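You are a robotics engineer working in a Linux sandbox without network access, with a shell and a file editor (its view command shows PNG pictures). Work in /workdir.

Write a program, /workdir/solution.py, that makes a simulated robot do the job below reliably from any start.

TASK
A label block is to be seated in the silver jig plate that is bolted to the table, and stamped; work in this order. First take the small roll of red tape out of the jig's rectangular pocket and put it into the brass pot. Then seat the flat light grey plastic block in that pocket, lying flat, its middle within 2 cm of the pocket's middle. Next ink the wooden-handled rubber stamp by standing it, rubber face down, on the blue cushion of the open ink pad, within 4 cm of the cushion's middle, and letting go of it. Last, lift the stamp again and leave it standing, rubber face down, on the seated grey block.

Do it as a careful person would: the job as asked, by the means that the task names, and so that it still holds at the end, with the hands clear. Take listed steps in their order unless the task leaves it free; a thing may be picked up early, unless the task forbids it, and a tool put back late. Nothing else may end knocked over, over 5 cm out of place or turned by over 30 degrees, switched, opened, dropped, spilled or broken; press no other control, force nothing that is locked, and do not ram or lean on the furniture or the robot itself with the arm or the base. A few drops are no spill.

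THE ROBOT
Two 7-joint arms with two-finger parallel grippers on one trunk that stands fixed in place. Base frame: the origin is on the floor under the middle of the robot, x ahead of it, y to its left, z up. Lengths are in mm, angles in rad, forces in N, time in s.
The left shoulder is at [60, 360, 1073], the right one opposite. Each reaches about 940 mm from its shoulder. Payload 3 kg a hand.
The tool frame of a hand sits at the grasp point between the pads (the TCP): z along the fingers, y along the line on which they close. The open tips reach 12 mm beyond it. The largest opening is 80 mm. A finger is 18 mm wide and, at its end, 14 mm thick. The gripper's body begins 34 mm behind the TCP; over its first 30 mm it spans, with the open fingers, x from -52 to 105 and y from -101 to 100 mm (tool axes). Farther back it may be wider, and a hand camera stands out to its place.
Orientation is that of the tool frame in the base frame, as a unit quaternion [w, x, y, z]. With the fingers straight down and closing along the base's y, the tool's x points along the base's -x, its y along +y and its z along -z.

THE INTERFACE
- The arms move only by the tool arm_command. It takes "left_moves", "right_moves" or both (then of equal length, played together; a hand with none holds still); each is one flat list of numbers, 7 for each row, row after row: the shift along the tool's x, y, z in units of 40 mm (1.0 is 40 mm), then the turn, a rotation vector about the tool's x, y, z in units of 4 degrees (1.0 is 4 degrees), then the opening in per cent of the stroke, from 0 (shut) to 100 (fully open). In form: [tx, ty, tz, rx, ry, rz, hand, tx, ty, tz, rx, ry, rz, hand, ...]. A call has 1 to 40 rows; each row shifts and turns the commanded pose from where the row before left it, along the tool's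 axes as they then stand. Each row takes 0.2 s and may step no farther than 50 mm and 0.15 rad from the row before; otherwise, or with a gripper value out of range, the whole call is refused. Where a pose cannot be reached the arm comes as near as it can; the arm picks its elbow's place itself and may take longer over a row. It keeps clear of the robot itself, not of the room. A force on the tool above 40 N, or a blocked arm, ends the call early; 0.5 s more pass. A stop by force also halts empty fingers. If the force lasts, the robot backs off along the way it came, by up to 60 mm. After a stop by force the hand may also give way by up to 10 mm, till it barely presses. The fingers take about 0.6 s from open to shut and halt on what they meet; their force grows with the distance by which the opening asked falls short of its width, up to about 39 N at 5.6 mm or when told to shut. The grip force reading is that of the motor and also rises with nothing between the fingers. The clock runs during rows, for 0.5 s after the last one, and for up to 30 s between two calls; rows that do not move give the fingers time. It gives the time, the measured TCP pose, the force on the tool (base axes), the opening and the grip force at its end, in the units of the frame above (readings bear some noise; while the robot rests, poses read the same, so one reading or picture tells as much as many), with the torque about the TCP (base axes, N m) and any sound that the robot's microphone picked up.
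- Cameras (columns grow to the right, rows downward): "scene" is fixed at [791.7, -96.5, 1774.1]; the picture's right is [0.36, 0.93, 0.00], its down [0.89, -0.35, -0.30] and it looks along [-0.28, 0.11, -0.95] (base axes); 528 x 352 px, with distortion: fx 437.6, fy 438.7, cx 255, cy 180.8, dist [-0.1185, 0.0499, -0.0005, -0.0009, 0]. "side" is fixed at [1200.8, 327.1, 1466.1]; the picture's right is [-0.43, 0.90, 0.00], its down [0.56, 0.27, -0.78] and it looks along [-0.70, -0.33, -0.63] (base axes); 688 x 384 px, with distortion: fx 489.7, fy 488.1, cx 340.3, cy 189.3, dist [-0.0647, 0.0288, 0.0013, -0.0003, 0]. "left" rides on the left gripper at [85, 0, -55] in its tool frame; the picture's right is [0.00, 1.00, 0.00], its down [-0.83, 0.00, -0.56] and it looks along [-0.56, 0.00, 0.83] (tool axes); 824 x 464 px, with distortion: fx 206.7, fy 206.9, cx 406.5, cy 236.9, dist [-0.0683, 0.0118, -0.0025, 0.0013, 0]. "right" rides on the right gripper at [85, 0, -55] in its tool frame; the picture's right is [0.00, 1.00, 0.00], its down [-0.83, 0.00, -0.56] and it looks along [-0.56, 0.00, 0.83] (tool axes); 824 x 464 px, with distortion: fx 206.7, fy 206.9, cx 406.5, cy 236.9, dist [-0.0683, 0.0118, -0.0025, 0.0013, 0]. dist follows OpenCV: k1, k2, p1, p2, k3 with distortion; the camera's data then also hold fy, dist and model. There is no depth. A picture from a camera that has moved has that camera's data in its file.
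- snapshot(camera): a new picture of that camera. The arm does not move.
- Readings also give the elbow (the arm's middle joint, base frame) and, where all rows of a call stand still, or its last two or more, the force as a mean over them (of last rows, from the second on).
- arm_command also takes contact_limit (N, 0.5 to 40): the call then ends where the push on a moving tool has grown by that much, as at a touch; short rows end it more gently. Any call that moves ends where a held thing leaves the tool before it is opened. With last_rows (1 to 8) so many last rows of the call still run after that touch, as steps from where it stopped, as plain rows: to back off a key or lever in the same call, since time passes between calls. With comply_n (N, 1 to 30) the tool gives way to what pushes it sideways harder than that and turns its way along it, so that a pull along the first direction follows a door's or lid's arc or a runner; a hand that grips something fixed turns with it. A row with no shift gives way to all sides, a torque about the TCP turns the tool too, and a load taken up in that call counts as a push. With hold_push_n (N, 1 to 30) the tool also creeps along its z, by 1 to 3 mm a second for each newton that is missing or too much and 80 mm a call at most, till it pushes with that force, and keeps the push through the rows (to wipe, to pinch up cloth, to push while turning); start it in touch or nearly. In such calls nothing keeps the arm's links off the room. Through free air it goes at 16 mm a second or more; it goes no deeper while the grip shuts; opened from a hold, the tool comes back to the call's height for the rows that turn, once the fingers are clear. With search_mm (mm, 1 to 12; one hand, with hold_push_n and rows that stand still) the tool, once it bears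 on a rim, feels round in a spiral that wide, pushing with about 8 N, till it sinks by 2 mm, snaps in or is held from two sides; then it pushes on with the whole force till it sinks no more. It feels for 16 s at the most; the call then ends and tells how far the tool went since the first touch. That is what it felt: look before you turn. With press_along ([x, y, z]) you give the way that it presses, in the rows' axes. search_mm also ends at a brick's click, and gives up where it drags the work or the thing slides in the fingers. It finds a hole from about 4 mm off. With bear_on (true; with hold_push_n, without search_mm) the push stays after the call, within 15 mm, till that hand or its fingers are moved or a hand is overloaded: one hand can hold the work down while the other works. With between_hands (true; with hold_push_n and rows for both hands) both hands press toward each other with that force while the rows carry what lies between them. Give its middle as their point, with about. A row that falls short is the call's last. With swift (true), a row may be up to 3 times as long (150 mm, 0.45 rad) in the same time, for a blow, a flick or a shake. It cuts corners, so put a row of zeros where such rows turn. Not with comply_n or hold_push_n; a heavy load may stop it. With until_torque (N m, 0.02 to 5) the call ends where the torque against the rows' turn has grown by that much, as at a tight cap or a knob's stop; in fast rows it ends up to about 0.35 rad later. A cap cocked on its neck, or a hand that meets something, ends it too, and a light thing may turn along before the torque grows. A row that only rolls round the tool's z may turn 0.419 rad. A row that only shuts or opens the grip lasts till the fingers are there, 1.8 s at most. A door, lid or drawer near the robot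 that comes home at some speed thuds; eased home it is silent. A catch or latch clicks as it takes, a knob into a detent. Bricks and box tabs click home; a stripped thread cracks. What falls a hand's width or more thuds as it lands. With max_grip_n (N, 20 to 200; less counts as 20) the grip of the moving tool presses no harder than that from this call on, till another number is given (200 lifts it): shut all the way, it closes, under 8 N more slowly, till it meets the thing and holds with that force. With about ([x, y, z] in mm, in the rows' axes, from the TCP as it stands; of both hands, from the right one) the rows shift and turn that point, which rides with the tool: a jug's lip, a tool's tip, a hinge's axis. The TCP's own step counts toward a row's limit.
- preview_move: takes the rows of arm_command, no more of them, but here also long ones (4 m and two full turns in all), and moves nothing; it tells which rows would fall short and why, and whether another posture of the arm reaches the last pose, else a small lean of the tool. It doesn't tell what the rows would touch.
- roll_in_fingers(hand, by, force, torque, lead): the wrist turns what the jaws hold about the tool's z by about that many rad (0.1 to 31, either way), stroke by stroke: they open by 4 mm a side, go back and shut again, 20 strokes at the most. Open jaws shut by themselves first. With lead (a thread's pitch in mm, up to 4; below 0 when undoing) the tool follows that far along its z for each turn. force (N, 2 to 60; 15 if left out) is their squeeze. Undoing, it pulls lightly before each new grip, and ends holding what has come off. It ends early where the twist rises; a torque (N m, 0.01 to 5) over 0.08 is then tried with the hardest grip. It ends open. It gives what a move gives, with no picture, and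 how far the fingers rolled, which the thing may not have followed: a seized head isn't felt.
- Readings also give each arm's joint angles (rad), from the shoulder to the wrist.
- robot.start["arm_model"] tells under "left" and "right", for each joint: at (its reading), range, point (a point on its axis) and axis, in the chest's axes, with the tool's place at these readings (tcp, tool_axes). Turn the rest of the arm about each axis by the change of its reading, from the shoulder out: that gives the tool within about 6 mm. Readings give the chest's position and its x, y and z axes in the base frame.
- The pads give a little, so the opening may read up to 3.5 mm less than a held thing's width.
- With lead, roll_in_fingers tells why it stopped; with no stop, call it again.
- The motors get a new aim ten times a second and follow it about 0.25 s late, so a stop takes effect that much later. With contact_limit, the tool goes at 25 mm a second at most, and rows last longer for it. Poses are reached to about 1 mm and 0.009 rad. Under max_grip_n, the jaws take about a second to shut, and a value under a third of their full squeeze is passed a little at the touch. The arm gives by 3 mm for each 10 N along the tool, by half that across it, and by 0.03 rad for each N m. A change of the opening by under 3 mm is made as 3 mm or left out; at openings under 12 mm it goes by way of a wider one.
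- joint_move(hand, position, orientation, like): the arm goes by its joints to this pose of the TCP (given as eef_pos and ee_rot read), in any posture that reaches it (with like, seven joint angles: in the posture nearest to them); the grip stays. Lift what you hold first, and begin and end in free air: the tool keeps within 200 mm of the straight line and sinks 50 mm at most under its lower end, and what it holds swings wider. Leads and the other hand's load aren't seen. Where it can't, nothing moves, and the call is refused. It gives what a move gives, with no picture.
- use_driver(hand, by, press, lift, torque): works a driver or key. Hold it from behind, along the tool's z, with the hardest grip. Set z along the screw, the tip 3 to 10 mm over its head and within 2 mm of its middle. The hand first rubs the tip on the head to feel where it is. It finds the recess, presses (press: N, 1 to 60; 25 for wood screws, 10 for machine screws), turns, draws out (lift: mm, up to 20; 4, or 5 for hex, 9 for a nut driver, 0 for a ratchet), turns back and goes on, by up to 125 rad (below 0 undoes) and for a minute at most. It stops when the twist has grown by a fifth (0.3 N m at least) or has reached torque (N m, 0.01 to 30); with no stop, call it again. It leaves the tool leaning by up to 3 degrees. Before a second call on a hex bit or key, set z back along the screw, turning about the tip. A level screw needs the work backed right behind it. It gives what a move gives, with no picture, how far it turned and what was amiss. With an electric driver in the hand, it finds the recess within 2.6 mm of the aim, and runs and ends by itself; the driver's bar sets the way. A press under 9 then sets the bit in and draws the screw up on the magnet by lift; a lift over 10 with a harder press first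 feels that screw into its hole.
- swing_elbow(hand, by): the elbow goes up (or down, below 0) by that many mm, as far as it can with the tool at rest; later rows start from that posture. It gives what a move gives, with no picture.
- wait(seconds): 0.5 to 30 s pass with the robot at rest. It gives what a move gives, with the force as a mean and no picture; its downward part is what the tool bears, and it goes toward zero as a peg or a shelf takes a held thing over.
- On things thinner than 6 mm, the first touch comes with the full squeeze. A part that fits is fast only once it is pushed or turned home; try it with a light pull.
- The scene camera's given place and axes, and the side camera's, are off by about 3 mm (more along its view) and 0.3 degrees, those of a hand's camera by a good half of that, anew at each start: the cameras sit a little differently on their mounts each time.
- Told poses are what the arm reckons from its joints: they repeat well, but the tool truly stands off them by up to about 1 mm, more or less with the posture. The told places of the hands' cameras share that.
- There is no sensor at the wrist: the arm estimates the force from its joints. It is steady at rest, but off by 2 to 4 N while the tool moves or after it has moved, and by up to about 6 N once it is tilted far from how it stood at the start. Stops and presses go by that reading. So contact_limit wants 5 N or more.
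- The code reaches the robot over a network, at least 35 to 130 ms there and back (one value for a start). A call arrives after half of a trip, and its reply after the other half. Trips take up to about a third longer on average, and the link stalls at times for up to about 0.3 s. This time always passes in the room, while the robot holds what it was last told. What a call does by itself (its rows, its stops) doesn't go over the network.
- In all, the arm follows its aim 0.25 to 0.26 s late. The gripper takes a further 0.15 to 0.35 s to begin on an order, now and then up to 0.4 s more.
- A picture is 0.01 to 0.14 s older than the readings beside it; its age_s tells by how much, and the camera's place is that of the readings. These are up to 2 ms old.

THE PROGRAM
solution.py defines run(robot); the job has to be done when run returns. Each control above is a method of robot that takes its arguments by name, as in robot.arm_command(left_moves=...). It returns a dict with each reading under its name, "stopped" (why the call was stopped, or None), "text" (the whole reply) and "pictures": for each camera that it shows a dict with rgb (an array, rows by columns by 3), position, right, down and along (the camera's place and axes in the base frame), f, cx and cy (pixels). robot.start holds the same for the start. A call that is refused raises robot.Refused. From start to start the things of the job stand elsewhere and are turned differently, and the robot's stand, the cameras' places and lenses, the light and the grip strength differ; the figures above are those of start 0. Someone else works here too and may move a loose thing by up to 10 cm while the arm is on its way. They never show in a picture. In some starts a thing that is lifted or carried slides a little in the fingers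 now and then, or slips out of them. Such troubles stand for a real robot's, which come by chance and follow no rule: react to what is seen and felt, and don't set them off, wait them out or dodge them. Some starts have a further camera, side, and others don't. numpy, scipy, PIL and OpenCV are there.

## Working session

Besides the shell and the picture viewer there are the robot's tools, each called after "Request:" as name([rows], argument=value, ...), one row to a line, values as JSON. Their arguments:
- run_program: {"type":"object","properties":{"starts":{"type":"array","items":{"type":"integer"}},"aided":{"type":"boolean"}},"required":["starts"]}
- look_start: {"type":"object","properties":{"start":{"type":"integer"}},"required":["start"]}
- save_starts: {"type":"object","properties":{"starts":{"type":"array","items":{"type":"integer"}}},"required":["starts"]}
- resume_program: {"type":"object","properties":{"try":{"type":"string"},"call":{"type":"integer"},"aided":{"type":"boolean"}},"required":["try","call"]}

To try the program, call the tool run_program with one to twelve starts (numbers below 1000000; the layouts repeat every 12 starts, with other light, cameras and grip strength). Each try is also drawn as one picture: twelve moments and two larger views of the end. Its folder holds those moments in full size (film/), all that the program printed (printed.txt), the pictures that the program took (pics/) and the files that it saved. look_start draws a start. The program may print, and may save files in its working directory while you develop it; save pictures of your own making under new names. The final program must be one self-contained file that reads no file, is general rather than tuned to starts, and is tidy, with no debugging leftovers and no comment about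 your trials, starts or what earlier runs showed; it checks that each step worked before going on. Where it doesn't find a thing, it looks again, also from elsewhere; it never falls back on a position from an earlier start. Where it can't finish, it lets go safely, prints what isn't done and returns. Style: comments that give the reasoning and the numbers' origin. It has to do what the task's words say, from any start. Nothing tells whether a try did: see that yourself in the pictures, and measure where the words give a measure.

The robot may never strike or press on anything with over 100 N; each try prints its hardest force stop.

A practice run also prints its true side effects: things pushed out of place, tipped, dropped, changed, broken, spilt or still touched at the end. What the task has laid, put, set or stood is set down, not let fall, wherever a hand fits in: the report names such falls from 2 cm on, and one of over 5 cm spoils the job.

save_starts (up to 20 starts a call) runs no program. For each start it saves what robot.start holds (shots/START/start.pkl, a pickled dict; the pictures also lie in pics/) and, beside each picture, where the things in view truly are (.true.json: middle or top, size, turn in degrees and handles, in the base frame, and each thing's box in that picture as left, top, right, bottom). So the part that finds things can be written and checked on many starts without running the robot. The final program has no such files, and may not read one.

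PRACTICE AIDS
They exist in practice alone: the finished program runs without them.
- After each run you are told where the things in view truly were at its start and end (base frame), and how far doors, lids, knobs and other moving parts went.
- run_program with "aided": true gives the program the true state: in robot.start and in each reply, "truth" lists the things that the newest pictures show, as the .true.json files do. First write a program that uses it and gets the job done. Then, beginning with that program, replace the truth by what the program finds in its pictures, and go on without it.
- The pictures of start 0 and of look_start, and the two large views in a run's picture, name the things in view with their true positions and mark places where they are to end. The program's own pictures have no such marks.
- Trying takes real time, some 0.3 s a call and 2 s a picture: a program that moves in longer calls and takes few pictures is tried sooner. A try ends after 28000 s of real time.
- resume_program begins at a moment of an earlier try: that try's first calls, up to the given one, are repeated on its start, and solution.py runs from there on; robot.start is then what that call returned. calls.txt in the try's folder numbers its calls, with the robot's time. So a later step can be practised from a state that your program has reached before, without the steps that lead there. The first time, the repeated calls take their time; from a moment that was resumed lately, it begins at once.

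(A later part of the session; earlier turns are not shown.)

```bash
cd /workdir; cat src/a_head.py src/b_vision.py
```

```text
"""Tape into the pot, block into the jig, ink the stamp, stand it on the block.

Lengths are in mm and angles in degrees, in the robot's base frame.  The sizes
of the things were measured on pictures of them and by touching them; where
they stand is found anew in the pictures, and again before each grip.
"""
import contextlib
import functools
import itertools
import math

import cv2
import numpy as np
from scipy.ndimage import binary_fill_holes
from scipy.optimize import minimize
from scipy.spatial.transform import Rotation

UP = np.array([0.0, 0.0, 1.0])
TABLE = 780.0                    # the bench top above the floor
TALLEST = 145.0                  # the spindle, the tallest thing on it, is 138 high
JIG = (170.0, 125.0, 15.0)       # length, width, height of the rim
POCKET = (124.0, 84.0, 10.0)     # length, width, height of the floor
BLOCK = (120.0, 80.0, 12.0)
CUSHION = (96.0, 58.0, 14.0)
PAD = (110.0, 144.0, 16.0)       # the open case: the lid lies beside the cushion
TAPE_RADIUS, TAPE_WIDTH = 31.0, 19.0
POT_RADIUS, POT_HEIGHT, POT_FLOOR = 42.0, 80.0, 4.0
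KNOB = 62.0                      # the middle of the stamp's knob above its rubber


def turn(axis, angle):
    c, s = math.cos(math.radians(angle)), math.sin(math.radians(angle))
    return np.array({'x': ((1, 0, 0), (0, c, -s), (0, s, c)),
                     'y': ((c, 0, s), (0, 1, 0), (-s, 0, c)),
                     'z': ((c, -s, 0), (s, c, 0), (0, 0, 1))}[axis])


def heading(angle):
    return np.array([np.cos(np.radians(angle)), np.sin(np.radians(angle)), 0.0])


def bearing(vector):
    return math.degrees(math.atan2(vector[1], vector[0]))


def wrap(angle, period=360.0):
    return (angle + period / 2) % period - period / 2


def apart(a, b):
    """Distance on the level."""
    return float(np.hypot(a[0] - b[0], a[1] - b[1]))


def box(length, width, low, high, y=0.0):
    return np.array([(i * length / 2, y + j * width / 2, z)
                     for i in (-1, 1) for j in (-1, 1) for z in (low, high)])


def lathe(*rings):
    """A convex body of revolution, from (radius, height) pairs."""
    return np.array([radius * heading(angle) + z * UP
                     for radius, z in rings for angle in range(0, 360, 15)])


# Each shape is a list of convex parts.  The origin is in the middle of the
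# underside, except for the tape, which has it in its centre.
SHAPES = {
    'tape': [lathe((TAPE_RADIUS, -TAPE_WIDTH / 2), (TAPE_RADIUS, TAPE_WIDTH / 2))],
    'pot': [lathe((33.5, 0), (POT_RADIUS, POT_HEIGHT))],
    'stamp': [box(62, 32, 0, 17), lathe((6.5, 16), (6.5, 34)),
              lathe((6.5, 34), (13.5, 53), (15.5, 60), (12, 71), (2, 76))],
    'pad': [box(PAD[0], PAD[1], 0, PAD[2], y=36.5)],
    'block': [box(BLOCK[0], BLOCK[1], 0, BLOCK[2])],
    'jig': [box(JIG[0], JIG[1], 0, JIG[2])],
}
# What the cameras pick out of the flat things is their upper face alone.
FACES = {**SHAPES,
         'stamp': [box(60, 29, 12, 16), *SHAPES['stamp'][1:]],
         'pad': [box(CUSHION[0], CUSHION[1], CUSHION[2], CUSHION[2])],
         'block': [box(BLOCK[0], BLOCK[1], BLOCK[2], BLOCK[2])],
         'jig': [box(JIG[0], JIG[1], JIG[2], JIG[2])]}
# These may show the thing's colour or not: one side of the stamp bears a grey label.
FRINGES = {'stamp': [box(61, 31, 4, 16)]}


class Thing:
    """A thing at a pose.  `doubt` is how far off that pose may be."""

    def __init__(self, name, at, axes, doubt=0.0):
        self.name, self.at, self.axes, self.doubt = name, np.array(at, float), axes, doubt

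    @property
    def yaw(self):
        return bearing(self.axes[:, 0])

    @property
    def upright(self):
        return abs(self.axes[2, 2]) > 0.9

    def parts(self, shapes=SHAPES):
        return [part @ self.axes.T + self.at for part in shapes.get(self.name, ())]

    def local(self, point):
        return (np.asarray(point) - self.at) @ self.axes

    def covers(self, point, size, margin=0.0):
        x, y, _ = self.local([point[0], point[1], self.at[2]])
        return abs(x) < size[0] / 2 + margin and abs(y) < size[1] / 2 + margin


class Setback(Exception):
    """A step did not go as planned; the job goes on from a fresh look."""


# ---------------------------------------------------------------- pictures

def disc(radius):
    size = 2 * max(int(round(radius)), 1) + 1
    return cv2.getStructuringElement(cv2.MORPH_ELLIPSE, (size, size))


def opened(mask, radius):
    return cv2.morphologyEx(mask.astype(np.uint8), cv2.MORPH_OPEN, disc(radius)) > 0


def closed(mask, radius):
    return cv2.morphologyEx(mask.astype(np.uint8), cv2.MORPH_CLOSE, disc(radius)) > 0


def grown(mask, radius):
    return cv2.dilate(mask.astype(np.uint8), disc(radius)) > 0


def paint(shape, outlines):
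    """A mask of the convex hulls of sets of pixel positions."""
    mask = np.zeros(shape, np.uint8)
    for points in outlines:
        hull = cv2.convexHull(np.round(np.clip(points, -4000, 4000) * 16).astype(np.int32))
        cv2.fillConvexPoly(mask, hull, 1, cv2.LINE_8, 4)
    return mask


class View:
    """A picture without its lens distortion, sorted into colours."""

    BORDER = 30  # straightening pushes the picture's corners outward

    def __init__(self, picture, own_parts=()):
        self.at = np.array(picture['position'], float)
        self.axes = np.array([picture[key] for key in ('right', 'down', 'along')], float)
        lens = np.array([[picture['f'], 0, picture['cx']],
                         [0, picture.get('fy', picture['f']), picture['cy']], [0, 0, 1]])
        self.lens = lens + [[0, 0, self.BORDER], [0, 0, self.BORDER], [0, 0, 0]]
        raw = np.asarray(picture['rgb'], np.float32)
        self.shape = tuple(side + 2 * self.BORDER for side in raw.shape[:2])
        maps = cv2.initUndistortRectifyMap(lens, np.array(picture.get('dist', [0.0] * 5)), None,
                                           self.lens, self.shape[::-1], cv2.CV_32FC1)
        rgb = cv2.remap(raw, *maps, cv2.INTER_LINEAR, borderMode=cv2.BORDER_REPLICATE)
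        self.seen = cv2.remap(np.ones(raw.shape[:2], np.uint8), *maps, cv2.INTER_NEAREST) > 0
        self.sort_colours(cv2.GaussianBlur(rgb, (0, 0), 0.6))
        if len(own_parts):
            self.seen &= ~grown(self.outline(own_parts), 3)

    def sort_colours(self, rgb):
        """Colours are logs of red and blue over green, which shading leaves alone."""
        log = np.log(rgb + 4)
        red, blue = log[..., 0] - log[..., 1], log[..., 2] - log[..., 1]
        self.light = rgb[..., 1]
        clipped = rgb.max(axis=2) > 249
        # The floor and the robot are grey, so the commonest bright colour is the cast.
        bright = self.seen & (self.light > 70) & ~clipped
        cast = np.array([0.04, -0.06])
        for radius in (0.12, 0.08, 0.05, 0.04):
            near = bright & (np.hypot(red - cast[0], blue - cast[1]) < radius)
            if near.any():
                cast = np.array([np.median(red[near]), np.median(blue[near])])
        red, yellow = red - cast[0], cast[1] - blue
        self.table = (red > 0.07) & (red < 0.42) & (yellow < 0.8 * red)
        self.grey = (np.hypot(red, yellow) < 0.09) | (rgb.min(axis=2) > 215)
        self.colour = {
            'tape': (red > 0.42) & (yellow < 0.5 * red),
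            'pot': (yellow > 0.35) & (red > 0.1 * yellow) & (red < 0.42 * yellow),
            'stamp': (yellow > 0.18) & (red > 0.42 * yellow) & (red < 1.1 * yellow),
            'pad': (yellow < -0.2) & (red < -0.08),
        }

    def depth(self, points):
        return (points - self.at) @ self.axes[2]

    def project(self, points):
        local = (points - self.at) @ self.axes.T @ self.lens.T
        return local[..., :2] / np.maximum(local[..., 2:], 1.0)

    def at_height(self, pixel, z):
        """Where the ray through a pixel meets a level, or None."""
        ray = np.linalg.solve(self.lens, [pixel[0], pixel[1], 1.0]) @ self.axes
        run = (z - self.at[2]) / ray[2]
        return self.at + run * ray if run > 0 else None

    def sample(self, image, points):
        """The image's values where a grid of points appears, 0 outside."""
        pixels = self.project(points).astype(np.float32)
        pixels[self.depth(points) < 5] = -9
        return cv2.remap(image.astype(np.float32), pixels, None, cv2.INTER_LINEAR)

    def outline(self, parts):
        return paint(self.shape, [self.project(part) for part in parts]) > 0

    def grain(self, point):
        """The width of one pixel on a level face at that point."""
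        offset = point - self.at
        distance = np.linalg.norm(offset)
        slant = distance / max(abs(offset[2]), 1.0)
        return distance * np.sqrt(slant) / self.lens[0, 0]


def fit(view, weight, posed, units, size=160):
    """Move a shape till its outline holds the most weight.

    `posed` turns a vector of changes into a Thing, and `units` are the first
    steps.  The picture is enlarged to `size` pixels across the shape, so that
    the outline settles on fractions of a pixel.
    """
    pixels = view.project(np.vstack(posed(np.zeros(len(units))).parts(FACES)))
    low, high = pixels.min(axis=0), pixels.max(axis=0)
    span = max(high - low) + 4
    scale, corner = size / span, low - 0.4 * span
    width, height = np.ceil((high - low + 0.8 * span) * scale).astype(int)
    crop = cv2.warpAffine(weight, np.column_stack([np.eye(2), -corner]) * scale, (width, height))

    def loss(steps):
        thing = posed(steps * units)
        face, fringe = [paint(crop.shape, [(view.project(part) - corner) * scale for part in parts])
                        for parts in (thing.parts(FACES), thing.parts(FRINGES))]
        return -float(np.dot(crop.ravel(), (face | fringe & (crop > 0)).ravel())) / scale ** 2

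    steps = np.zeros(len(units))
    for stride in (1.0, 0.3):
        simplex = steps + np.vstack([np.zeros(len(units)), stride * np.eye(len(units))])
        best = minimize(loss, steps, method='Nelder-Mead', options={
            'initial_simplex': simplex, 'xatol': 0.02, 'fatol': np.inf, 'maxfev': 200})
        steps = best.x
    return posed(steps * units), -best.fun


def sliding(thing):
    """The poses of a thing that is shifted and turned on what it stands on."""
    def posed(change):
        axes = turn('z', change[2]) @ thing.axes if len(change) > 2 else thing.axes
        return Thing(thing.name, thing.at + [change[0], change[1], 0.0], axes)
    return posed


class Patch:
    """A patch of one thing's colour, to be explained by a pose of that thing."""

    def __init__(self, view, name, mask):
        self.view, self.name = view, name
        self.middle = (columns.mean(), rows.mean())
        if len(FACES[name]) == 1:  # convex: the bore, or what stands in or on it, counts too
            mask = paint(view.shape, [np.column_stack([columns, rows])]) > 0
        self.mask = binary_fill_holes(mask) & view.seen
        # Other coloured things may stand in front, so they count neither way.
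        others = np.any([opened(other, 2) for key, other in view.colour.items()], axis=0)
        self.open = view.seen & (self.mask | ~others)
        self.weight = cv2.GaussianBlur((self.mask - 0.5).astype(np.float32) * self.open, (0, 0), 1.5)

    def overlap(self, thing):
        outline = (self.view.outline(thing.parts(FACES)) & self.open
                   | self.view.outline(thing.parts(FRINGES)) & self.mask)
        return (outline & self.mask).sum() / max((outline | self.mask).sum(), 1)

    def in_sight(self, thing):
        """The share of the thing's outline that nothing hides."""
        outline = self.view.outline(thing.parts(FACES))
        return (outline & self.open).sum() / max(outline.sum(), 1)

    def explain(self, guesses, units):
        """Fit the two likeliest guesses; gives the better and its overlap with the patch."""
        def gain(thing):
            return self.weight[self.view.outline(thing.parts(FACES))].sum()
        fits = [fit(self.view, self.weight, sliding(guess), np.array(units))
                for guess in sorted(guesses, key=gain, reverse=True)[:2]]
        thing = max(fits, key=lambda found: found[1])[0]
        return thing, self.overlap(thing)


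def patches(view, name, *also):
    """The masks of the larger patches of a thing's colour, the largest first."""
    mask = np.any([view.colour[key] for key in (name, *also)], axis=0) & view.seen
    if name == 'stamp':  # the tape's core and the pot's fringe have the colour of wood
        mask &= ~closed(opened(view.colour['tape'], 1), 8) & ~grown(opened(view.colour['pot'], 2), 2)
    mask = opened(mask, 1)
    count, labels, stats, _ = cv2.connectedComponentsWithStats(grown(mask, 2).astype(np.uint8))
    for label in 1 + np.argsort(-stats[1:, cv2.CC_STAT_AREA])[:12]:
        patch = mask & (labels == label)
        if patch.sum() >= 30:
            yield patch


def fit_plate(view, guess):
    """Settle the jig's or the block's upper face on its bright outline.

    The weight is brightness less its local mean, so only outlines count and
    a bright neighbour or the floor behind doesn't draw the face away.
    """
    for blur in (6.0, 2.0):  # mm: first to catch the outline, then to be exact
        inside = view.outline(guess.parts(FACES)) & view.seen
        around = grown(inside, 20) & view.table & view.seen
        if inside.sum() < 50 or around.sum() < 50:
            return None
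        dark, pale = np.median(view.light[around]), np.percentile(view.light[inside], 35)
        level = np.clip((view.light - dark) / max(pale - dark, 20.0), 0, 1)
        seen = view.seen.astype(np.float32)
        sigma = max(blur * view.lens[0, 0] / view.depth(guess.at), 1.0)
        fine, broad = [cv2.GaussianBlur(level * seen, (0, 0), s) / (cv2.GaussianBlur(seen, (0, 0), s) + 1e-3)
                       for s in (0.5 * sigma, 1.5 * sigma)]
        guess, _ = fit(view, (fine - broad) * seen, sliding(guess), np.array([blur, blur, blur / 2]), 360)
    return guess
```

```bash
cd /workdir; cat src/c_bench.py
```

```text
# ---------------------------------------------------------------- the bench

# In the order in which they are looked for: the later ones may rest on the earlier.
NAMES = ('pad', 'jig', 'block', 'pot', 'tape', 'stamp')
WORK_RADIUS = 1100.0  # neither arm gets farther from the robot's middle
CELL = 5.0            # the maps' cells
# The maps cover all that the arms can reach, to either side.
CORNER = np.array([-500.0, -1300.0])
GRID = np.stack(np.meshgrid(np.arange(CORNER[0], 1200, CELL), np.arange(CORNER[1], 1300, CELL),
                            [0.0], indexing='ij'), axis=-1)[:, :, 0]


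def cells(points):
    """Map positions of points, as (column, row) like the pixels of a picture."""
    return ((np.asarray(points)[..., :2] - CORNER) / CELL)[..., ::-1]


def on_map(chart, points):
    index = np.round(cells(points)).astype(int)
    return chart[np.clip(index[..., 1], 0, chart.shape[0] - 1),
                 np.clip(index[..., 0], 0, chart.shape[1] - 1)]


def footprint(parts):
    return paint(GRID.shape[:2], [cells(part) for part in parts]) > 0


def inset(mask):
    """For each cell of a mask, the distance to the nearest cell outside it."""
    return cv2.distanceTransform(mask.astype(np.uint8), cv2.DIST_L2, 5) * CELL


class Bench:
    """What is known of the bench and of the things on it."""

    def __init__(self):
        self.things = {}
        self.top = self.inside = self.bare = None
        self.fixtures = []              # (height, distance map) of all that isn't a known thing
        self.edge = self.inward = None  # a point of the front edge, and the way in from it

    # -- the top and its front edge

    @staticmethod
    def stretch(views):
        """The points of the largest stretch of the top's red-brown colour."""
        coloured = np.any([view.sample(view.table & view.seen, GRID + TABLE * UP) > 0.5
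                           for view in views], axis=0)
        bare = opened(coloured, 2)
        count, labels, stats, _ = cv2.connectedComponentsWithStats(grown(bare, 8).astype(np.uint8))
        if count < 2:
            raise Setback('the bench is not in sight')
        points = GRID[bare & (labels == 1 + np.argmax(stats[1:, cv2.CC_STAT_AREA]))]
        return GRID[bare & (labels == 1 + np.argmax(stats[1:, cv2.CC_STAT_AREA]))]

    def find_top(self, scene, others=()):
        """The top is the rectangle round that stretch.  Its front edge is taken from the scene
        camera, which is over the bench: from before it one also sees its front, in the same colour."""
        points = self.stretch([scene])
        nearest = points[np.argmin(np.linalg.norm(points, axis=1))]

        def straightness(angle):  # how much of the top lies along its front if that is the way in
            depth = points @ heading(angle)
            return np.sum(depth < np.percentile(depth, 0.1) + 15)

        self.inward = max(bearing(nearest) + np.arange(-45, 45, 0.5), key=straightness)
        frame = turn('z', self.inward)
        low, high = np.percentile(points @ frame, (0.05, 99.95), axis=0)
        self.edge = frame @ [low[0], (low[1] + high[1]) / 2, TABLE]
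        self.fit_edge(scene, self.edge, (high[1] - low[1]) / 2, 25.0)
        frame = turn('z', self.inward)
        low, high = np.percentile(self.stretch([scene, *others]) @ frame, (0.05, 99.95), axis=0)
        low[0] = self.edge @ frame[:, 0]
        self.top = footprint([(box(*(high - low)[:2], 0, 0) + (low + high) / 2) @ frame.T])
        self.inside = inset(self.top)

    def fit_edge(self, view, near, span, slack):
        """Fit the front edge to where the top's colour ends; says whether it was seen."""
        inward, left = heading(self.inward), heading(self.inward + 90)
        foot = self.edge + left * ((near - self.edge) @ left)
        along, across = np.arange(-span, span, 4.0), np.arange(-slack, slack, 0.5)
        grid = foot + along[:, None, None] * left + across[None, :, None] * inward
        colour = view.sample(view.table, grid)
        # The best place for a step from 0 to 1 in each line across the edge.
        step = np.argmin(np.cumsum(colour - 0.5, axis=1), axis=1)
        good = ((view.sample(view.seen, grid).min(axis=1) > 0.5)
                & (colour[:, :8].mean(axis=1) < 0.2) & (colour[:, -8:].mean(axis=1) > 0.8))
        if good.sum() < 20:
            return False
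        points = np.column_stack([along, across[step]])[good].astype(np.float32)
        dx, dy, x, y = cv2.fitLine(points, cv2.DIST_WELSCH, 1.5, 0.001, 0.001).ravel()
        self.edge = foot + x * left + y * inward
        self.inward -= np.degrees(np.arctan(dy / dx))
        return True

    def from_edge(self, point):
        return float((point - self.edge) @ heading(self.inward))

    # -- the things

    def tape_in_pot(self):
        tape, pot = self.things.get('tape'), self.things.get('pot')
        return bool(tape and pot and apart(tape.at, pot.at) < POT_RADIUS)

    def support(self, name, point):
        """The height of what a thing at that place would rest on."""
        height = TABLE
        jig, pad, block, pot = (self.things.get(key) for key in ('jig', 'pad', 'block', 'pot'))
        if jig and jig.covers(point, JIG):
            height += POCKET[2] if jig.covers(point, POCKET) else JIG[2]
        if pad and pad.covers(point, CUSHION):
            height = TABLE + CUSHION[2]
        if block and name != 'block' and block.covers(point, BLOCK):
            height = block.at[2] + BLOCK[2]
        if pot and name == 'tape' and apart(pot.at, point) < POT_RADIUS:
            height = TABLE + POT_FLOOR
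        return height

    def guesses(self, patch, posture, yaws):
        """Poses of a thing in one posture whose outlines sit on the patch."""
        view, name = patch.view, patch.name
        body = np.vstack(SHAPES[name]) @ posture.T
        face = np.vstack(FACES[name]) @ posture.T
        middle = (face.min(axis=0) + face.max(axis=0)) / 2
        lift = -min(body[:, 2].min(), 0.0)
        floor = TABLE
        for _ in range(2):  # the place tells the support, and the support the place
            point = view.at_height(patch.middle, floor + lift + middle[2])
            if point is None or np.hypot(*point[:2]) > WORK_RADIUS or not on_map(grown(self.top, 4), point):
                return []
            floor = TABLE if name in ('pot', 'pad') else self.support(name, point)
        point[2] = floor + lift + middle[2]
        return [Thing(name, point - turn('z', yaw) @ middle, turn('z', yaw) @ posture) for yaw in yaws]

    def find_coloured(self, view, name, least):
        """The tape, pot, stamp or pad, if a pose of it overlaps a patch by at least that share."""
        level, half_turn, full_turn = np.eye(3), range(0, 180, 20), range(0, 360, 20)
        postures = {'pot': [(level, [0])], 'pad': [(level, half_turn)],
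                    'tape': [(level, [0]), (turn('x', 90), half_turn)],
                    # Fallen, it lies on a long side or leans on an end and the knob.
                    'stamp': [(level, half_turn), (turn('x', 91), full_turn),
                              (turn('y', 109), full_turn)]}[name]
        known = self.things.get(name)
        best, best_overlap = None, least
        # The tape in the pot hides much of the brass, so the two make one patch.
        for mask in patches(view, name, *['tape'] * (name == 'pot' and self.tape_in_pot())):
            patch = Patch(view, name, mask)
            if name == 'tape' and self.in_pot(patch):
                return Thing(name, self.things['pot'].at + (POT_FLOOR + TAPE_RADIUS) * UP, turn('x', 90))
            for posture, yaws in postures:
                guesses = self.guesses(patch, posture, yaws)
                if not guesses or best_overlap > 0.88:
                    continue
                expected = view.outline(guesses[0].parts(FACES)) & patch.open
                if not 0.4 < patch.mask.sum() / max(expected.sum(), 1) < 2.5:
                    continue
                thing, overlap = patch.explain(guesses, (6.0, 6.0, 10.0) if len(yaws) > 1 else (6.0, 6.0))
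                # From afar two postures can look alike: a change of posture has to be plain.
                if thing.upright != (known.upright if known else True):
                    overlap -= 0.08
                if overlap > best_overlap and patch.in_sight(thing) > least - 0.1:
                    best, best_overlap = thing, overlap
        if best and name == 'pad':  # the lid is on the side where the bench is hidden
            flipped = Thing(name, best.at, turn('z', 180) @ best.axes)
            lid = np.array([(x, y, 5) for x in range(-45, 50, 10) for y in range(45, 105, 10)])
            best = max(best, flipped, key=lambda pad: np.mean(
                view.sample(~view.table, (lid @ pad.axes.T + pad.at)[None])
                * on_map(self.top, lid @ pad.axes.T + pad.at)))
        return best

    def in_pot(self, patch):
        """Whether the patch shows within the pot's mouth, and fills some of it."""
        pot = self.things.get('pot')
        if not pot or patch.view.depth(pot.at) < 50:
            return False
        mouth = patch.view.outline([lathe((POT_RADIUS + 3, POT_HEIGHT)) + pot.at])
        return (patch.mask & mouth).sum() > max(0.9 * patch.mask.sum(), 0.04 * mouth.sum())

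    def find_plate(self, view, name):
        """The jig or the block: a pale grey rectangle of its size with the bench around it."""
        length, width, height = JIG if name == 'jig' else BLOCK
        level = GRID + (TABLE + height) * UP
        seen = (view.sample(view.seen, level) > 0.5) & self.top
        table = (view.sample(view.table, level) > 0.5) & seen
        if table.sum() < 200:
            return None
        # Against the bench the plates are twice as bright or more; glare and the pad's lid less.
        light = view.sample(view.light, level)
        bright = light > 1.6 * np.median(light[table])
        pale, table = bright & (view.sample(view.grey, level) > 0.5), table & ~bright
        others = [part for key, thing in self.things.items()
                  if key != name and key in ('jig', 'pad') for part in thing.parts()]
        seen &= ~footprint(others) & ~grown(view.sample(view.colour['tape'], level) > 0.5, 1)
        inner = np.where(pale, 1.0, np.where(table, -1.0, 0.0)).astype(np.float32) * seen
        outer = (table & seen).astype(np.float32)
        best, best_score = None, 1.0
        for yaw in range(0, 180, 6):
            face, rim = [paint((53, 53), [cells(box(length + more, width + more, 0, 0) @ turn('z', yaw).T
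                                                + np.append(CORNER + 26 * CELL, 0))]).astype(np.float32)
                         for more in (-5, 25)]
            rim -= face
            score = (cv2.filter2D(inner, -1, face / face.sum()) + 0.7 * cv2.filter2D(outer, -1, rim / rim.sum()))
            cell = np.unravel_index(np.argmax(score), score.shape)
            if score[cell] > best_score:
                best, best_score = Thing(name, GRID[cell] + TABLE * UP, turn('z', yaw)), score[cell]
        return best and fit_plate(view, best)

    def update(self, view, wanted, others=()):
        """Take in what a picture shows; gives those of the wanted things that it doesn't.

        The others are seen in passing, often aslant or half hidden, so they
        count only where the picture is good and they have plainly moved.
        """
        missing = []
        for name in (name for name in NAMES if name in wanted or name in others):
            if name in ('jig', 'block'):
                thing = self.find_plate(view, name)
            else:
                thing = self.find_coloured(view, name, 0.65 if name in wanted else 0.8)
            if not thing:
                missing += [name] * (name in wanted)
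                continue
            thing.doubt = 2 + 4 * view.grain(thing.at)
            known = self.things.get(name)
            moved = not known or apart(thing.at, known.at) > thing.doubt + known.doubt
            if name in wanted:  # a coarse sight that agrees with a fine one doesn't replace it
                take = moved or thing.upright != known.upright or thing.doubt < max(known.doubt, 10)
            else:
                take = known and moved and thing.upright == known.upright and thing.doubt < 15
            if take:
                self.things[name] = thing
        return missing

    # -- what is in the way

    def chart_fixtures(self, views, shoulders):
        """Heights of what else stands on the bench.

        A place is free from that height up at which a camera sees the bench
        or a known thing through it.  Stretches under 45 mm wide that hide the
        bench (ports, scratches, the cord) are flat.
        """
        known = [part for thing in self.things.values() for part in thing.parts()]
        clear = [(view, (view.table | grown(view.outline(known), 3)) & view.seen) for view in views]
        self.fixtures, standing = [], self.inside > 20
        for height in (45.0, 70.0, 95.0, 120.0):
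            free = np.any([view.sample(mask, GRID + (TABLE + height) * UP) > 0.5 for view, mask in clear], axis=0)
            standing = opened(standing & ~opened(free, 2), 4)
            self.fixtures.append((TABLE + min(height + 25, TALLEST), inset(~standing)))
        # Beside the bench nothing was measured, and a cabinet stands there: keep above 1080.
        beside = ((GRID - self.edge) @ heading(self.inward) > -110) & (inset(~self.top) > 140)
        self.fixtures.append((1080.0, inset(~beside)))
        # The robot itself: each arm's column, and the beam that they stand on.
        self.fixtures += [(1140.0, inset(~footprint([lathe((80, 0)) + shoulder]))) for shoulder in shoulders]
        self.fixtures.append((745.0, inset(~footprint([box(420, 1100, 0, 0)]))))
        self.bare = self.top & closed(views[0].sample(views[0].table & views[0].seen, GRID + TABLE * UP) > 0.5, 1)
        self.bare |= footprint(known) & self.top

    def obstacles(self, but=(), with_top=False):
        """The fixtures and all things but those named."""
        layers = self.fixtures + [(TABLE, inset(~self.top))] * with_top
        for name, thing in self.things.items():
            if name not in but:
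                layers += [(part[:, 2].max(), inset(~footprint([part]))) for part in thing.parts()]
        return Obstacles(layers)

    def all_round(self):
        """What the forearm has to keep off.  It never comes as low as the tape."""
        return self.obstacles(but=['tape'], with_top=True)

    def free_spots(self, name):
        """Bare places, 25 mm apart, that have 55 mm of room and lie well in from the edges."""
        others = [part for key, thing in self.things.items() if key != name for part in thing.parts()]
        room = (inset(self.bare & ~footprint(others)) > 55) & (self.inside > 75)
        return GRID[::5, ::5][room[::5, ::5]] + TABLE * UP


class Obstacles:
    """Upright prisms, each given by its height and a map of the distance to it."""

    def __init__(self, layers):
        self.heights = np.array([height for height, _ in layers])
        self.maps = np.stack([chart for _, chart in layers], axis=-1)

    def clearance(self, points):
        above = np.maximum(points[:, 2:] - self.heights, 0)
        return float(np.hypot(on_map(self.maps, points), above).min())

    def lift(self, points, margin):
        """By how much the points must rise to pass over all that is within the margin."""
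        needed = self.heights + margin - points[:, 2:]
        return np.max(needed, where=on_map(self.maps, points) < margin, initial=-np.inf)
```

```bash
cd /workdir; cat src/d_arm.py
```

```text
# ---------------------------------------------------------------- the arms
# A hand's pose is (x, y, z, yaw, pitch, roll).  With all angles 0 the fingers
# point down and the camera is on the side toward -x.  Pitch leans the fingers
# about their closing line, above 0 with the camera under; roll tips that line.

FINGERS_DOWN = np.diag([-1.0, 1.0, -1.0])
STROKE, TIP = 80.0, 12.0
CAMERA = np.array([85.0, 0.0, -55.0])


def pose_at(point, yaw, pitch=0.0, roll=0.0):
    return np.array([*point, yaw, pitch, roll], float)


def axes_of(pose):
    return turn('z', pose[3]) @ turn('y', -pose[4]) @ turn('x', -pose[5]) @ FINGERS_DOWN


def pose_of(point, axes):
    lean = axes @ FINGERS_DOWN
    return pose_at(point, bearing(lean[:, 0]), bearing((np.hypot(*lean[:2, 0]), lean[2, 0])),
                   -bearing((lean[2, 2], lean[2, 1])))


def shifted(pose, offset):
    return pose + [*offset, 0, 0, 0]


def placed(points, pose):
    return points @ axes_of(pose).T + pose[:3]


def between(start, end, step, angle):
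    """Poses from start (left out) to end, no more than a step and an angle apart."""
    change = end - start
    count = int(np.ceil(max(np.linalg.norm(change[:3]) / step, np.linalg.norm(change[3:]) / angle, 1)))
    return [start + change * (index + 1) / count for index in range(count)]


def in_hand(thing, pose):
    axes = axes_of(pose)
    return Thing(thing.name, (thing.at - pose[:3]) @ axes, axes.T @ thing.axes)


def in_room(held, pose):
    return Thing(held.name, placed(held.at, pose), axes_of(pose) @ held.axes)


def hand_for(held, at, axes):
    """The hand's pose that brings what it holds to that place and attitude."""
    hand = axes @ held.axes.T
    return pose_of(at - hand @ held.at, hand)


def lattice(xs, ys, zs):
    return np.array(list(itertools.product(xs, ys, zs)), float)


def finger_parts(gap):
    """Both fingers in the tool's frame: 14 mm thick at the tip, 27 at the root."""
    return [np.vstack([lattice((-9, 9), side * (gap / 2 + np.array([0, 14])), [TIP]),
                       lattice((-13, 13), side * (gap / 2 + np.array([0, 27])), [-34])])
            for side in (-1, 1)]


# The underside of the gripper, its box at the back, the camera, and the wrist.
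HAND = np.vstack([lattice((-28, 0, 28), np.linspace(-101, 101, 13), (-36, -66)),
                  lattice([-53], (-30, 0, 30), (-46, -76)),
                  lattice((55, 80, 103), (-22, 0, 22), (-54, -84)),
                  lathe((50, -105), (55, -140), (85, -175), (100, -215))])


@functools.lru_cache
def hand_points(gap):
    return np.vstack([HAND, *finger_parts(gap), *[(part[:4] + part[4:]) / 2 for part in finger_parts(gap)]])


class Chain:
    """The joints of one arm, from the robot's own model of it.

    The arm places its elbow by the least change of its joints at each step.
    Doing the same here foretells where its wrist and forearm will be.
    """

    THICKNESS = 58.0  # the radius of the forearm and the wrist

    def __init__(self, start, side):
        model, chest = start['arm_model'][side], np.array(start['chest axes'])
        self.points = np.vstack([model['point'], model['tcp']]) @ chest + start['chest position']
        self.axes = np.array(model['axis']) @ chest
        self.tool = (np.array(model['tool_axes']) @ chest).T
        self.at = np.array(model['at'])
        self.low, self.high = np.array(model['range']).T
        # Half stretched with the fingers down: the elbow straight up, then swung out to either side.
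        upright = np.array([0.0, 0.3, 0.0, 1.9, 0.0, np.pi - 2.2, (self.low[6] + self.high[6]) / 2])
        pose, self.stances = self.pose(upright), [upright]
        for swing in (0.6, -0.6, 1.2, -1.2):
            joints = upright
            for _ in range(6):
                joints = self.solve(joints + swing / 6 * np.array([1, 0, -1, 0, 0, 0, 0]), pose)
            self.stances.append(joints)

    def frames(self, joints):
        """The places of the seven joints and the TCP, the joints' axes, and the tool's."""
        turns = Rotation.from_rotvec(self.axes * (joints - self.at)[:, None]).as_matrix()
        turns = np.array(list(itertools.accumulate(turns, np.matmul)))
        links = np.einsum('nij,nj->ni', turns, np.diff(self.points, axis=0))
        return (np.cumsum([self.points[0], *links], axis=0),
                np.einsum('nij,nj->ni', turns, self.axes), turns[-1] @ self.tool)

    def pose(self, joints):
        points, _, tool = self.frames(joints)
        return pose_of(points[7], tool)

    def clearance(self, joints, obstacles):
        """Of the forearm and the wrist, where the forearm bulges 70 mm along the sixth joint's axis."""
        points, axes, tool = self.frames(joints)
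        forearm = np.linspace(points[5], points[3], 5)
        balls = np.vstack([forearm, forearm[:2] + 70 * axes[5], forearm[:2] - 70 * axes[5],
                           points[7] - 207 * tool[:, 2]])
        return obstacles.clearance(balls) - self.THICKNESS

    def solve(self, joints, pose):
        """Joint angles near these for a pose nearby, or None."""
        goal = axes_of(pose)
        for _ in range(6):
            points, axes, tool = self.frames(joints)
            error = np.append((pose[:3] - points[7]) / 1000, Rotation.from_matrix(goal @ tool.T).as_rotvec())
            if np.abs(error).max() < 0.002:
                return joints
            rates = np.hstack([np.cross(axes, points[7] - points[:7]) / 1000, axes])
            joints = joints + rates @ np.linalg.solve(rates.T @ rates + 1e-5 * np.eye(6), error)
        return None

    def follow(self, joints, poses, obstacles, spare=0.0):
        """The joint angles at the end of a path that begins at these; None if on the way a joint
        comes to its stop or has to whip round, or a link comes too near to something.

        A plan keeps something to spare, so that it still holds from a slightly different posture.
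        """
        room = min(8 + 8 * spare, self.clearance(joints, obstacles) - 3)
        low, high = self.low + 0.03 + 0.09 * spare, self.high - 0.03 - 0.09 * spare
        low, high = np.minimum(low, joints - 0.02), np.maximum(high, joints + 0.02)
        for start, end in zip(poses, poses[1:]):
            for pose in between(start, end, 40.0, 10.0):
                last, joints = joints, self.solve(joints, pose)
                if (joints is None or np.abs(joints - last).max() > 0.8 - 0.3 * spare
                        or (joints < low).any() or (joints > high).any() or self.clearance(joints, obstacles) < room):
                    return None
        return joints


class Arm:
    """One arm: its reach, its rows and its camera."""

    def __init__(self, robot, side):
        self.robot, self.side, self.reading = robot, side, robot.start
        self.sign = 1 if side == 'left' else -1
        self.chain = Chain(robot.start, side)
        self.shoulder = self.chain.points[0]
        self.opening = STROKE
        self.held = None   # the thing in the fingers, in the tool's frame
        self.shunned = []  # poses that it has failed to get to

    @property
    def gap(self):
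        return self.reading[self.side + '_finger_gap']

    @property
    def joints(self):
        return np.array(self.reading[self.side + '_joint angles'])

    @property
    def pose(self):
        w, x, y, z = self.reading[self.side + '_ee_rot']
        return self.wound(pose_of(self.reading[self.side + '_eef_pos'],
                                  Rotation.from_quat([x, y, z, w]).as_matrix()))

    # -- what it can do

    def twist(self, pose):
        """The last joint's turn from the middle of its range, which is 164 degrees each way."""
        return wrap(pose[3] - bearing(pose[:3] - self.shoulder) + 45 * self.sign)

    def wound(self, pose):
        """The same pose, its yaw counted so that no move passes the last joint's stop."""
        middle = bearing(pose[:3] - self.shoulder) - 45 * self.sign
        return pose_at(pose[:3], middle + self.twist(pose), *pose[4:])

    def wrist(self, pose):
        """By the arm's model it lies 207 mm behind the TCP and 88 to the side, about toward the shoulder."""
        along = axes_of(pose)[:, 2]
        behind = pose[:3] - 207 * along
        side = self.shoulder - behind
        side -= along * (side @ along)
        return behind + 88 * side / np.linalg.norm(side)

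    def slack(self, pose):
        """The reach to spare: the wrist gets from 230 to 719 mm from the shoulder."""
        distance = np.linalg.norm(self.wrist(pose) - self.shoulder)
        return min(719 - distance, distance - 230)

    def posture_for(self, poses, obstacles):
        """Joint angles, aloft over the first of these poses, from which the arm gets
        down to it, through the others and up again.  Or None."""
        top = self.aloft(poses[0])
        turned = np.zeros(7)
        turned[0] = np.radians(bearing(top[:3] - self.shoulder)) * self.chain.axes[0, 2]
        turned[6] = np.radians(self.twist(top)) * self.sign
        for stance in self.chain.stances:
            start = pose_at(self.chain.pose(stance + turned)[:3], top[3])
            joints = self.chain.follow(stance + turned, [start, top], obstacles)
            if joints is not None and self.chain.follow(
                    joints, [top, *poses, self.aloft(poses[-1])], obstacles, spare=1.0) is not None:
                return joints
        return None

    def drift(self, path, obstacles):
        """How far the third joint, which swings the elbow out, is turned at the end of a path (rad)."""
        return abs(self.chain.follow(self.joints, [self.pose, *path], obstacles)[2])

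    def aloft(self, pose):
        """A pose above this one, well within reach, from which a move by the joints is safe:
        it may sink 50 mm, the hand reaches 105 lower, and all on the bench is under 925."""
        offset = pose[:3] - 207 * axes_of(pose)[:, 2] - self.shoulder
        distance = np.hypot(*offset[:2])
        shift = (np.clip(distance, 380, 640) - distance) * heading(bearing(offset))
        return shifted(pose, shift + max(1090 - pose[2], 0) * UP)

    # -- moving

    def rows(self, poses, step, angle):
        rows, last = [], self.pose
        for target in poses:
            for pose in between(last, target, step, angle):
                axes = axes_of(last)
                spin = Rotation.from_matrix(axes.T @ axes_of(pose)).as_rotvec(degrees=True)
                rows.append([*((pose - last)[:3] @ axes / 40), *(spin / 4), 100 * self.opening / STROKE])
                last = pose
        return rows

    def call(self, control, **arguments):
        try:
            return control(**arguments)
        except self.robot.Refused as refusal:
            raise Setback(f'the {self.side} arm refused: {refusal}') from refusal

    def fail(self, pose, reason):
        self.shunned.append(pose)
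        raise Setback(f'the {self.side} arm does not get through: {reason}')

    def preview(self, path):
        """Ask the robot, which also knows its own body, before setting out."""
        rows = self.rows([*path[:-1:max(len(path) // 12, 1)], path[-1]], 300.0, 45.0)
        text = self.call(self.robot.preview_move, **{self.side + '_moves': np.ravel(rows).tolist()})['text']
        if 'fall short' in text:
            self.fail(path[-1], text)

    def send(self, rows, **options):
        """Play the rows; gives the reason if they were cut short."""
        for first in range(0, len(rows), 40):
            moves = {self.side + '_moves': np.ravel(rows[first:first + 40]).tolist()}
            self.reading = self.call(self.robot.arm_command, **moves, **options)
            if self.reading['stopped']:
                break
        stopped = self.reading['stopped']
        if self.held and ('left the tool' in (stopped or '') or self.gap < 4):
            name, self.held = self.held.name, None
            raise Setback(f'the {name} slipped out of the fingers')
        return stopped

    def move(self, *poses, step=45.0, angle=7.0):
        """Go through the poses in free air."""
        stopped = self.send(self.rows(poses, step, angle))
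        miss = self.pose - poses[-1]
        if stopped or np.linalg.norm(miss[:3]) > 8 or np.abs(wrap(miss[3:])).max() > 4:
            self.fail(poses[-1], stopped or 'it fell short')

    def feel(self, pose, force=6.0):
        """Go slowly toward a pose; says whether the hand touched something on the way."""
        stopped = self.send(self.rows([pose], 4.0, 2.0), contact_limit=force)
        if stopped and 'blocked' in stopped:
            self.fail(pose, stopped)
        return bool(stopped)

    def swing(self, pose, joints):
        """Go to a pose by the joints, into that posture."""
        x, y, z, w = Rotation.from_matrix(axes_of(pose)).as_quat().tolist()
        self.reading = self.call(self.robot.joint_move, hand=self.side, position=pose[:3].tolist(),
                                 orientation=[w, x, y, z], like=joints.tolist())
        if self.reading['stopped']:
            self.fail(pose, self.reading['stopped'])

    def set_gap(self, opening):
        self.opening = opening
        self.send([[0.0] * 6 + [100 * opening / STROKE]])

    # -- looking

    def view(self):
        """A picture from the hand's camera, in which the hand itself counts as unseen."""
        picture = self.robot.snapshot(camera=self.side)['pictures'][self.side]
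        own = finger_parts(self.gap) + [lattice((-28, 15), (-101, 101), (-34, -50))]
        return View(picture, [placed(part, self.pose) for part in own])

    def check_hold(self, view):
        """See how the tape or the stamp lies in the fingers now: between the flat
        pads it can slide two ways and turn about the closing line."""
        pose, held = self.pose, self.held
        expected = view.outline(in_room(held, pose).parts())
        masks = [mask for mask in patches(view, held.name) if (mask & expected).any()]
        if not masks:
            return
        patch = Patch(view, held.name, max(masks, key=lambda mask: (mask & expected).sum()))

        def posed(change):
            tilt = turn('y', change[2] if len(change) > 2 else 0.0)
            return in_room(Thing(held.name, tilt @ held.at + [change[0], 0, change[1]], tilt @ held.axes), pose)

        round_about_pads = abs(held.axes[1, 2]) > 0.9 and held.name == 'tape'
        thing, _ = fit(view, patch.weight, posed, np.array([3.0, 3.0, 8.0][:3 - round_about_pads]))
        # The grip is known to 2 mm, as well as this fit, so only a plainly better pose replaces it.
        if patch.overlap(thing) > max(patch.overlap(in_room(held, pose)) + 0.06, 0.87):
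            self.held = in_hand(thing, pose)
```

```bash
cd /workdir; cat src/e_plan.py
```

```text
# ---------------------------------------------------------------- planning

HOVER = 60.0   # the hand looks once more from this far above a grip
MARGIN = 9.0   # the least clearance: a picture's error and the maps' coarseness


def cost_of(option):
    return option[0]


def strain(arm, pose, points, obstacles):
    """How awkward a pose is, or None where it is out of reach or in something's way."""
    slack, twist = min(arm.slack(pose), arm.slack(shifted(pose, HOVER * UP))), abs(arm.twist(pose))
    if slack < 5 or twist > 152:
        return None
    wrist = arm.wrist(pose)  # with its bulge it takes 80 mm
    clearance = min(obstacles.clearance(placed(points, pose)),
                    obstacles.clearance(wrist[None]) - 80, wrist[2] - TABLE - 80)
    if clearance < MARGIN:
        return None
    failures = sum(apart(pose, other) < 40 and np.abs(wrap(pose - other)[3:]).max() < 25 for other in arm.shunned)
    return max(35 - slack, 0) + 1.5 * max(30 - clearance, 0) + 0.3 * max(twist - 110, 0) + 60 * failures


def effort(start, end):
    """The cost of a move, on the scale of `strain`."""
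    change = np.abs(end - start)
    return 0.02 * np.linalg.norm(change[:3]) + 0.05 * change[3] + 0.1 * change[4:].sum()


def ranked(arm, start, options, gap, obstacles, spread=15.0):
    """The possible ones of (cost, pose, note), cheapest first, with the move from
    start and their strain added; those dearer than the best by the spread are left out."""
    options = [(cost, arm.wound(pose), note) for cost, pose, note in options]
    options = sorted(((cost + effort(start, pose), pose, note) for cost, pose, note in options), key=cost_of)
    result, best = [], np.inf
    for cost, pose, note in options:
        if cost > best + spread:
            break
        extra = strain(arm, pose, hand_points(gap), obstacles)
        if extra is not None:
            result.append((cost + extra, pose, note))
            best = min(best, cost + extra)
    return sorted(result, key=cost_of)


def taut(heights):
    """The lowest string that passes over all these heights."""
    heights, index = np.array(heights), np.arange(len(heights))
    for first, last in itertools.combinations(index, 2):
        span = index[first:last + 1]
        heights[span] = np.maximum(heights[span], np.interp(span, (first, last), heights[[first, last]]))
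    return heights


def paths(arm, bench, goal):
    """Ways to a pose over or round what stands between, the best first.

    A load is carried low, so that it takes no harm if it slips, and over the bench.
    """
    start, held, points = arm.pose, arm.held, hand_points(round(arm.gap))
    obstacles = bench.obstacles(but=[held.name] if held else [], with_top=True)
    margin, detours = 25.0, [0]
    if held:
        points = np.vstack([points, *held.parts()])
        margin, detours = 15.0, [0, 50, -50, 100, -100, 160, -160]
    across = heading(bearing(goal - start) + 90)
    found = []
    for detour in detours:
        via = shifted((start + goal) / 2, detour * across)
        if detour and on_map(bench.inside, placed(held.at, via)) < 50:
            continue
        path = np.array([start, *between(start, via, 25.0, 7.0), *between(via, goal, 25.0, 7.0)])
        needed = np.array([pose[2] + obstacles.lift(placed(points, pose), margin) for pose in path])
        needed = np.max([needed, np.append(needed[1:], 0), np.append(0, needed[:-1])], axis=0)
        needed[[0, -1]] = np.maximum(needed[[0, -1]], (start[2], goal[2]))
        path[:, 2] = taut(np.maximum(needed, TABLE))
        found.append((3 * path[:, 2].mean() + 0.4 * (apart(start, via) + apart(via, goal)), [*path, goal]))
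    return [path for _, path in sorted(found, key=cost_of)]


def route(arm, bench, poses, spare=0.0):
    """The best way to the first of these poses that the arm can take from its present
    posture, so that it also gets through the others and up again.  Or None."""
    obstacles, beyond = bench.all_round(), [*poses[1:], arm.aloft(poses[-1])]
    return next((path for path in paths(arm, bench, poses[0])
                 if arm.chain.follow(arm.joints, [arm.pose, *path, *beyond], obstacles, spare) is not None), None)


# Each of these yields (cost, the hand's pose, the thing as it would lie in the hand).

YAWS = range(0, 360, 15)


def grips_on_flat_tape(tape):
    """From outside, leaning by 30 degrees, so that a quarter turn stands it on edge with
    the hand still off the bench.  The fingers' lowest corners stay 6 mm above its underside."""
    for yaw in YAWS:
        pose = pose_at(tape.at + 12 * UP - 3 * heading(yaw), yaw, 30)
        yield 0.0, pose, in_hand(Thing('tape', tape.at, turn('z', yaw)), pose)


def grips_on_standing_tape(tape):
    """By its faces, near the top of its wall: so it reaches the pot's floor while the
    gripper's body is still above the rim.  The ring is round, so any lean gives the same hold."""
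    held = Thing('tape', (0, 0, 26), turn('x', 90))
    for side, pitch in itertools.product((90, -90), (0, 15, -15, 30, -30)):
        pose = pose_at(tape.at, bearing(tape.axes[:, 2]) + side, pitch)
        yield 0.2 * abs(pitch), shifted(pose, -axes_of(pose) @ held.at), held


def grips_on_standing_stamp(stamp):
    """By the round knob, from any side; leaning the hand adds up to 105 mm of reach."""
    for yaw, pitch in itertools.product(YAWS, (0, 15, -15, 30, -30, 45, -45, -55)):
        pose = pose_at(stamp.at + (KNOB - 2) * UP, yaw, pitch)
        yield 0.3 * abs(pitch), pose, in_hand(stamp, pose)


def grips_on_lying_stamp(stamp):
    """By the knob, leaning so that a quarter turn stands it up."""
    knob = stamp.at + stamp.axes @ ((KNOB - 2) * UP)
    for side, pitch in ((0, -35), (0, -45), (180, 35)):
        pose = pose_at(knob + 3 * UP, bearing(stamp.axes[:, 2]) + side, pitch)
        yield 0.5 * abs(pitch + 45), pose, in_hand(stamp, pose)


# Each of these yields (cost, the hand's pose with the thing set down, None).

def places_on_edge(held, spots):
    """The tape on edge.  The closing line stays level, and a tilt in the fingers is undone."""
    tilt = np.degrees(np.arctan2(-held.axes[0, 2], -held.axes[2, 2]))  # 30 as gripped flat
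    pitches = [wrap(tilt - 90, 180)] if abs(held.axes[1, 2]) < 0.5 else [0, 15, 30]
    for (cost, spot), yaw, pitch in itertools.product(spots, range(0, 360, 30), pitches):
        pose = pose_at(spot + TAPE_RADIUS * UP, yaw, max(pitch, -64))
        yield cost + 0.2 * max(pitch, 0), shifted(pose, -axes_of(pose) @ held.at), None


def places_in_pot(held, pot):
    """The fingers' roots have 5 mm of room in the mouth, so the hand may lean but little."""
    for yaw, pitch in itertools.product(YAWS, (0, 6, -6, 12, -12)):
        pose = pose_at(pot.at + (POT_FLOOR + TAPE_RADIUS) * UP, yaw, pitch)
        yield 2.0 * abs(pitch), shifted(pose, -axes_of(pose) @ held.at), None


def places_on_face(held, base, size):
    """The stamp on the cushion or the block, its whole rubber 4 mm in from the face's edges."""
    top = base.at + size[2] * UP
    for angle in (0, 10, -10, 20, -20, 30, -30, 45, -45, 60, -60, 90):
        reach = np.abs(turn('z', angle)[:2, :2]) @ (31, 16)
        room = np.array(size[:2]) / 2 - reach - 4
        if room.min() < 0:
            continue
        for flip, along, across in itertools.product((0, 180), (0, 1, -1), (0, 1, -1)):
            offset = np.minimum(room, (18, 10)) * (along, across)
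            at = top + base.axes @ [*offset, 0]
            yield (0.25 * abs(angle) + 1.2 * np.linalg.norm(offset),
                   hand_for(held, at, turn('z', base.yaw + angle + flip)), None)


def places_on_bench(held, spots):
    for (cost, spot), yaw in itertools.product(spots, range(0, 360, 30)):
        yield cost, hand_for(held, spot, turn('z', yaw)), None


def views_from_above(point):
    """The camera at a point; straight under it, it sees no side faces of what lies there.
    It looks 34 degrees toward the fingers, so the hand leans the other way."""
    for yaw in range(0, 360, 30):
        pose = pose_at(point, yaw, -18)
        yield 0.0, shifted(pose, -axes_of(pose) @ CAMERA), None


def presses_on(block, spot, angles):
    """Both fingertips on the block about a spot, as far apart as it has room for."""
    for angle, pitch in itertools.product(angles, (0, 15, 30)):
        room = np.array(BLOCK[:2]) / 2 - np.abs(spot) - 12
        gap = min(2 * np.min(room / np.maximum(np.abs(heading(angle + 90)[:2]), 0.01)) - 14, 72)
        drop = TIP * np.cos(np.radians(pitch)) + 9 * np.sin(np.radians(pitch))
        at = block.at + block.axes @ [*spot, 0] + (BLOCK[2] + drop) * UP
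        yield 0.2 * (72 - gap) + 0.5 * pitch, pose_at(at, block.yaw + angle, pitch), round(gap)


class Scoop:
    """The hand as it holds the block by its faces.

    Its fingers point along a heading and slope down; `side` says whether its
    camera is to their left (1) or their right (-1).
    """

    OVERHANG = 26.0  # of the block's 80 mm: its middle stays 14 mm on the bench
    BITE = 19.0      # how far the lower finger reaches under it, 7 mm short of the bench

    def __init__(self, arm, side, forward, slope):
        self.arm, self.side, self.forward = arm, side, heading(forward)
        self.angles = (forward - 90 * side, 0.0, -(90 - slope) * side)
        self.along = self.forward * np.cos(np.radians(slope)) - UP * np.sin(np.radians(slope))
        self.above = self.forward * np.sin(np.radians(slope)) + UP * np.cos(np.radians(slope))

    def with_tip(self, point, gap):
        """The pose that has the lower fingertip's inner edge at a point."""
        return self.arm.wound(pose_at(point - TIP * self.along + gap / 2 * self.above, *self.angles))

    def with_far_edge(self, point):
        """The pose that has the held block's lower far edge at a point."""
        return self.with_tip(point - (BLOCK[1] - self.BITE) * self.along, BLOCK[2])

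    def taking(self, middle):
        """The way to a block at the edge with the jaws 40 mm open: down beside the bench, in
        with the lower tip 14 mm under the block, up till that tips it, and away with it."""
        far_edge = middle + BLOCK[1] / 2 * self.forward
        under = self.with_tip(far_edge - (BLOCK[1] - self.BITE) * self.forward - 14 * UP, 40.0)
        before, grip = shifted(under, -35 * self.along), self.with_far_edge(far_edge)
        return [shifted(before, 50 * UP - 10 * self.forward), shifted(before, -10 * self.forward), before,
                under, grip, shifted(grip, 25 * UP + 30 * self.forward)]

    def laying(self, middle):
        """The way to lay the block: down on its far edge; then, with the jaws 48 mm open, the
        lower fingertip lets the near edge down along an arc, and is drawn out from under it."""
        far_edge = middle + BLOCK[1] / 2 * self.forward
        down = self.with_far_edge(far_edge)
        arc = [self.with_tip(far_edge + reach * (np.sin(slope) * UP - np.cos(slope) * self.forward), 48.0)
               for slope, reach in zip(np.radians([30, 20, 13, 11]), (66, 70, 74, 78))]
        return [shifted(down, 25 * UP), down, *arc, shifted(arc[-1], -18 * self.forward),
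                shifted(arc[-1], 60 * UP - 28 * self.forward)]


def grip_width(held):
    if held.name == 'tape':
        return TAPE_WIDTH if abs(held.axes[1, 2]) > 0.5 else 2 * TAPE_RADIUS
    return 30.0 if held.name == 'stamp' else BLOCK[2]


def letting_go(held):
    """The opening with which the fingers leave a thing."""
    return min(grip_width(held) + 30, STROKE)
```

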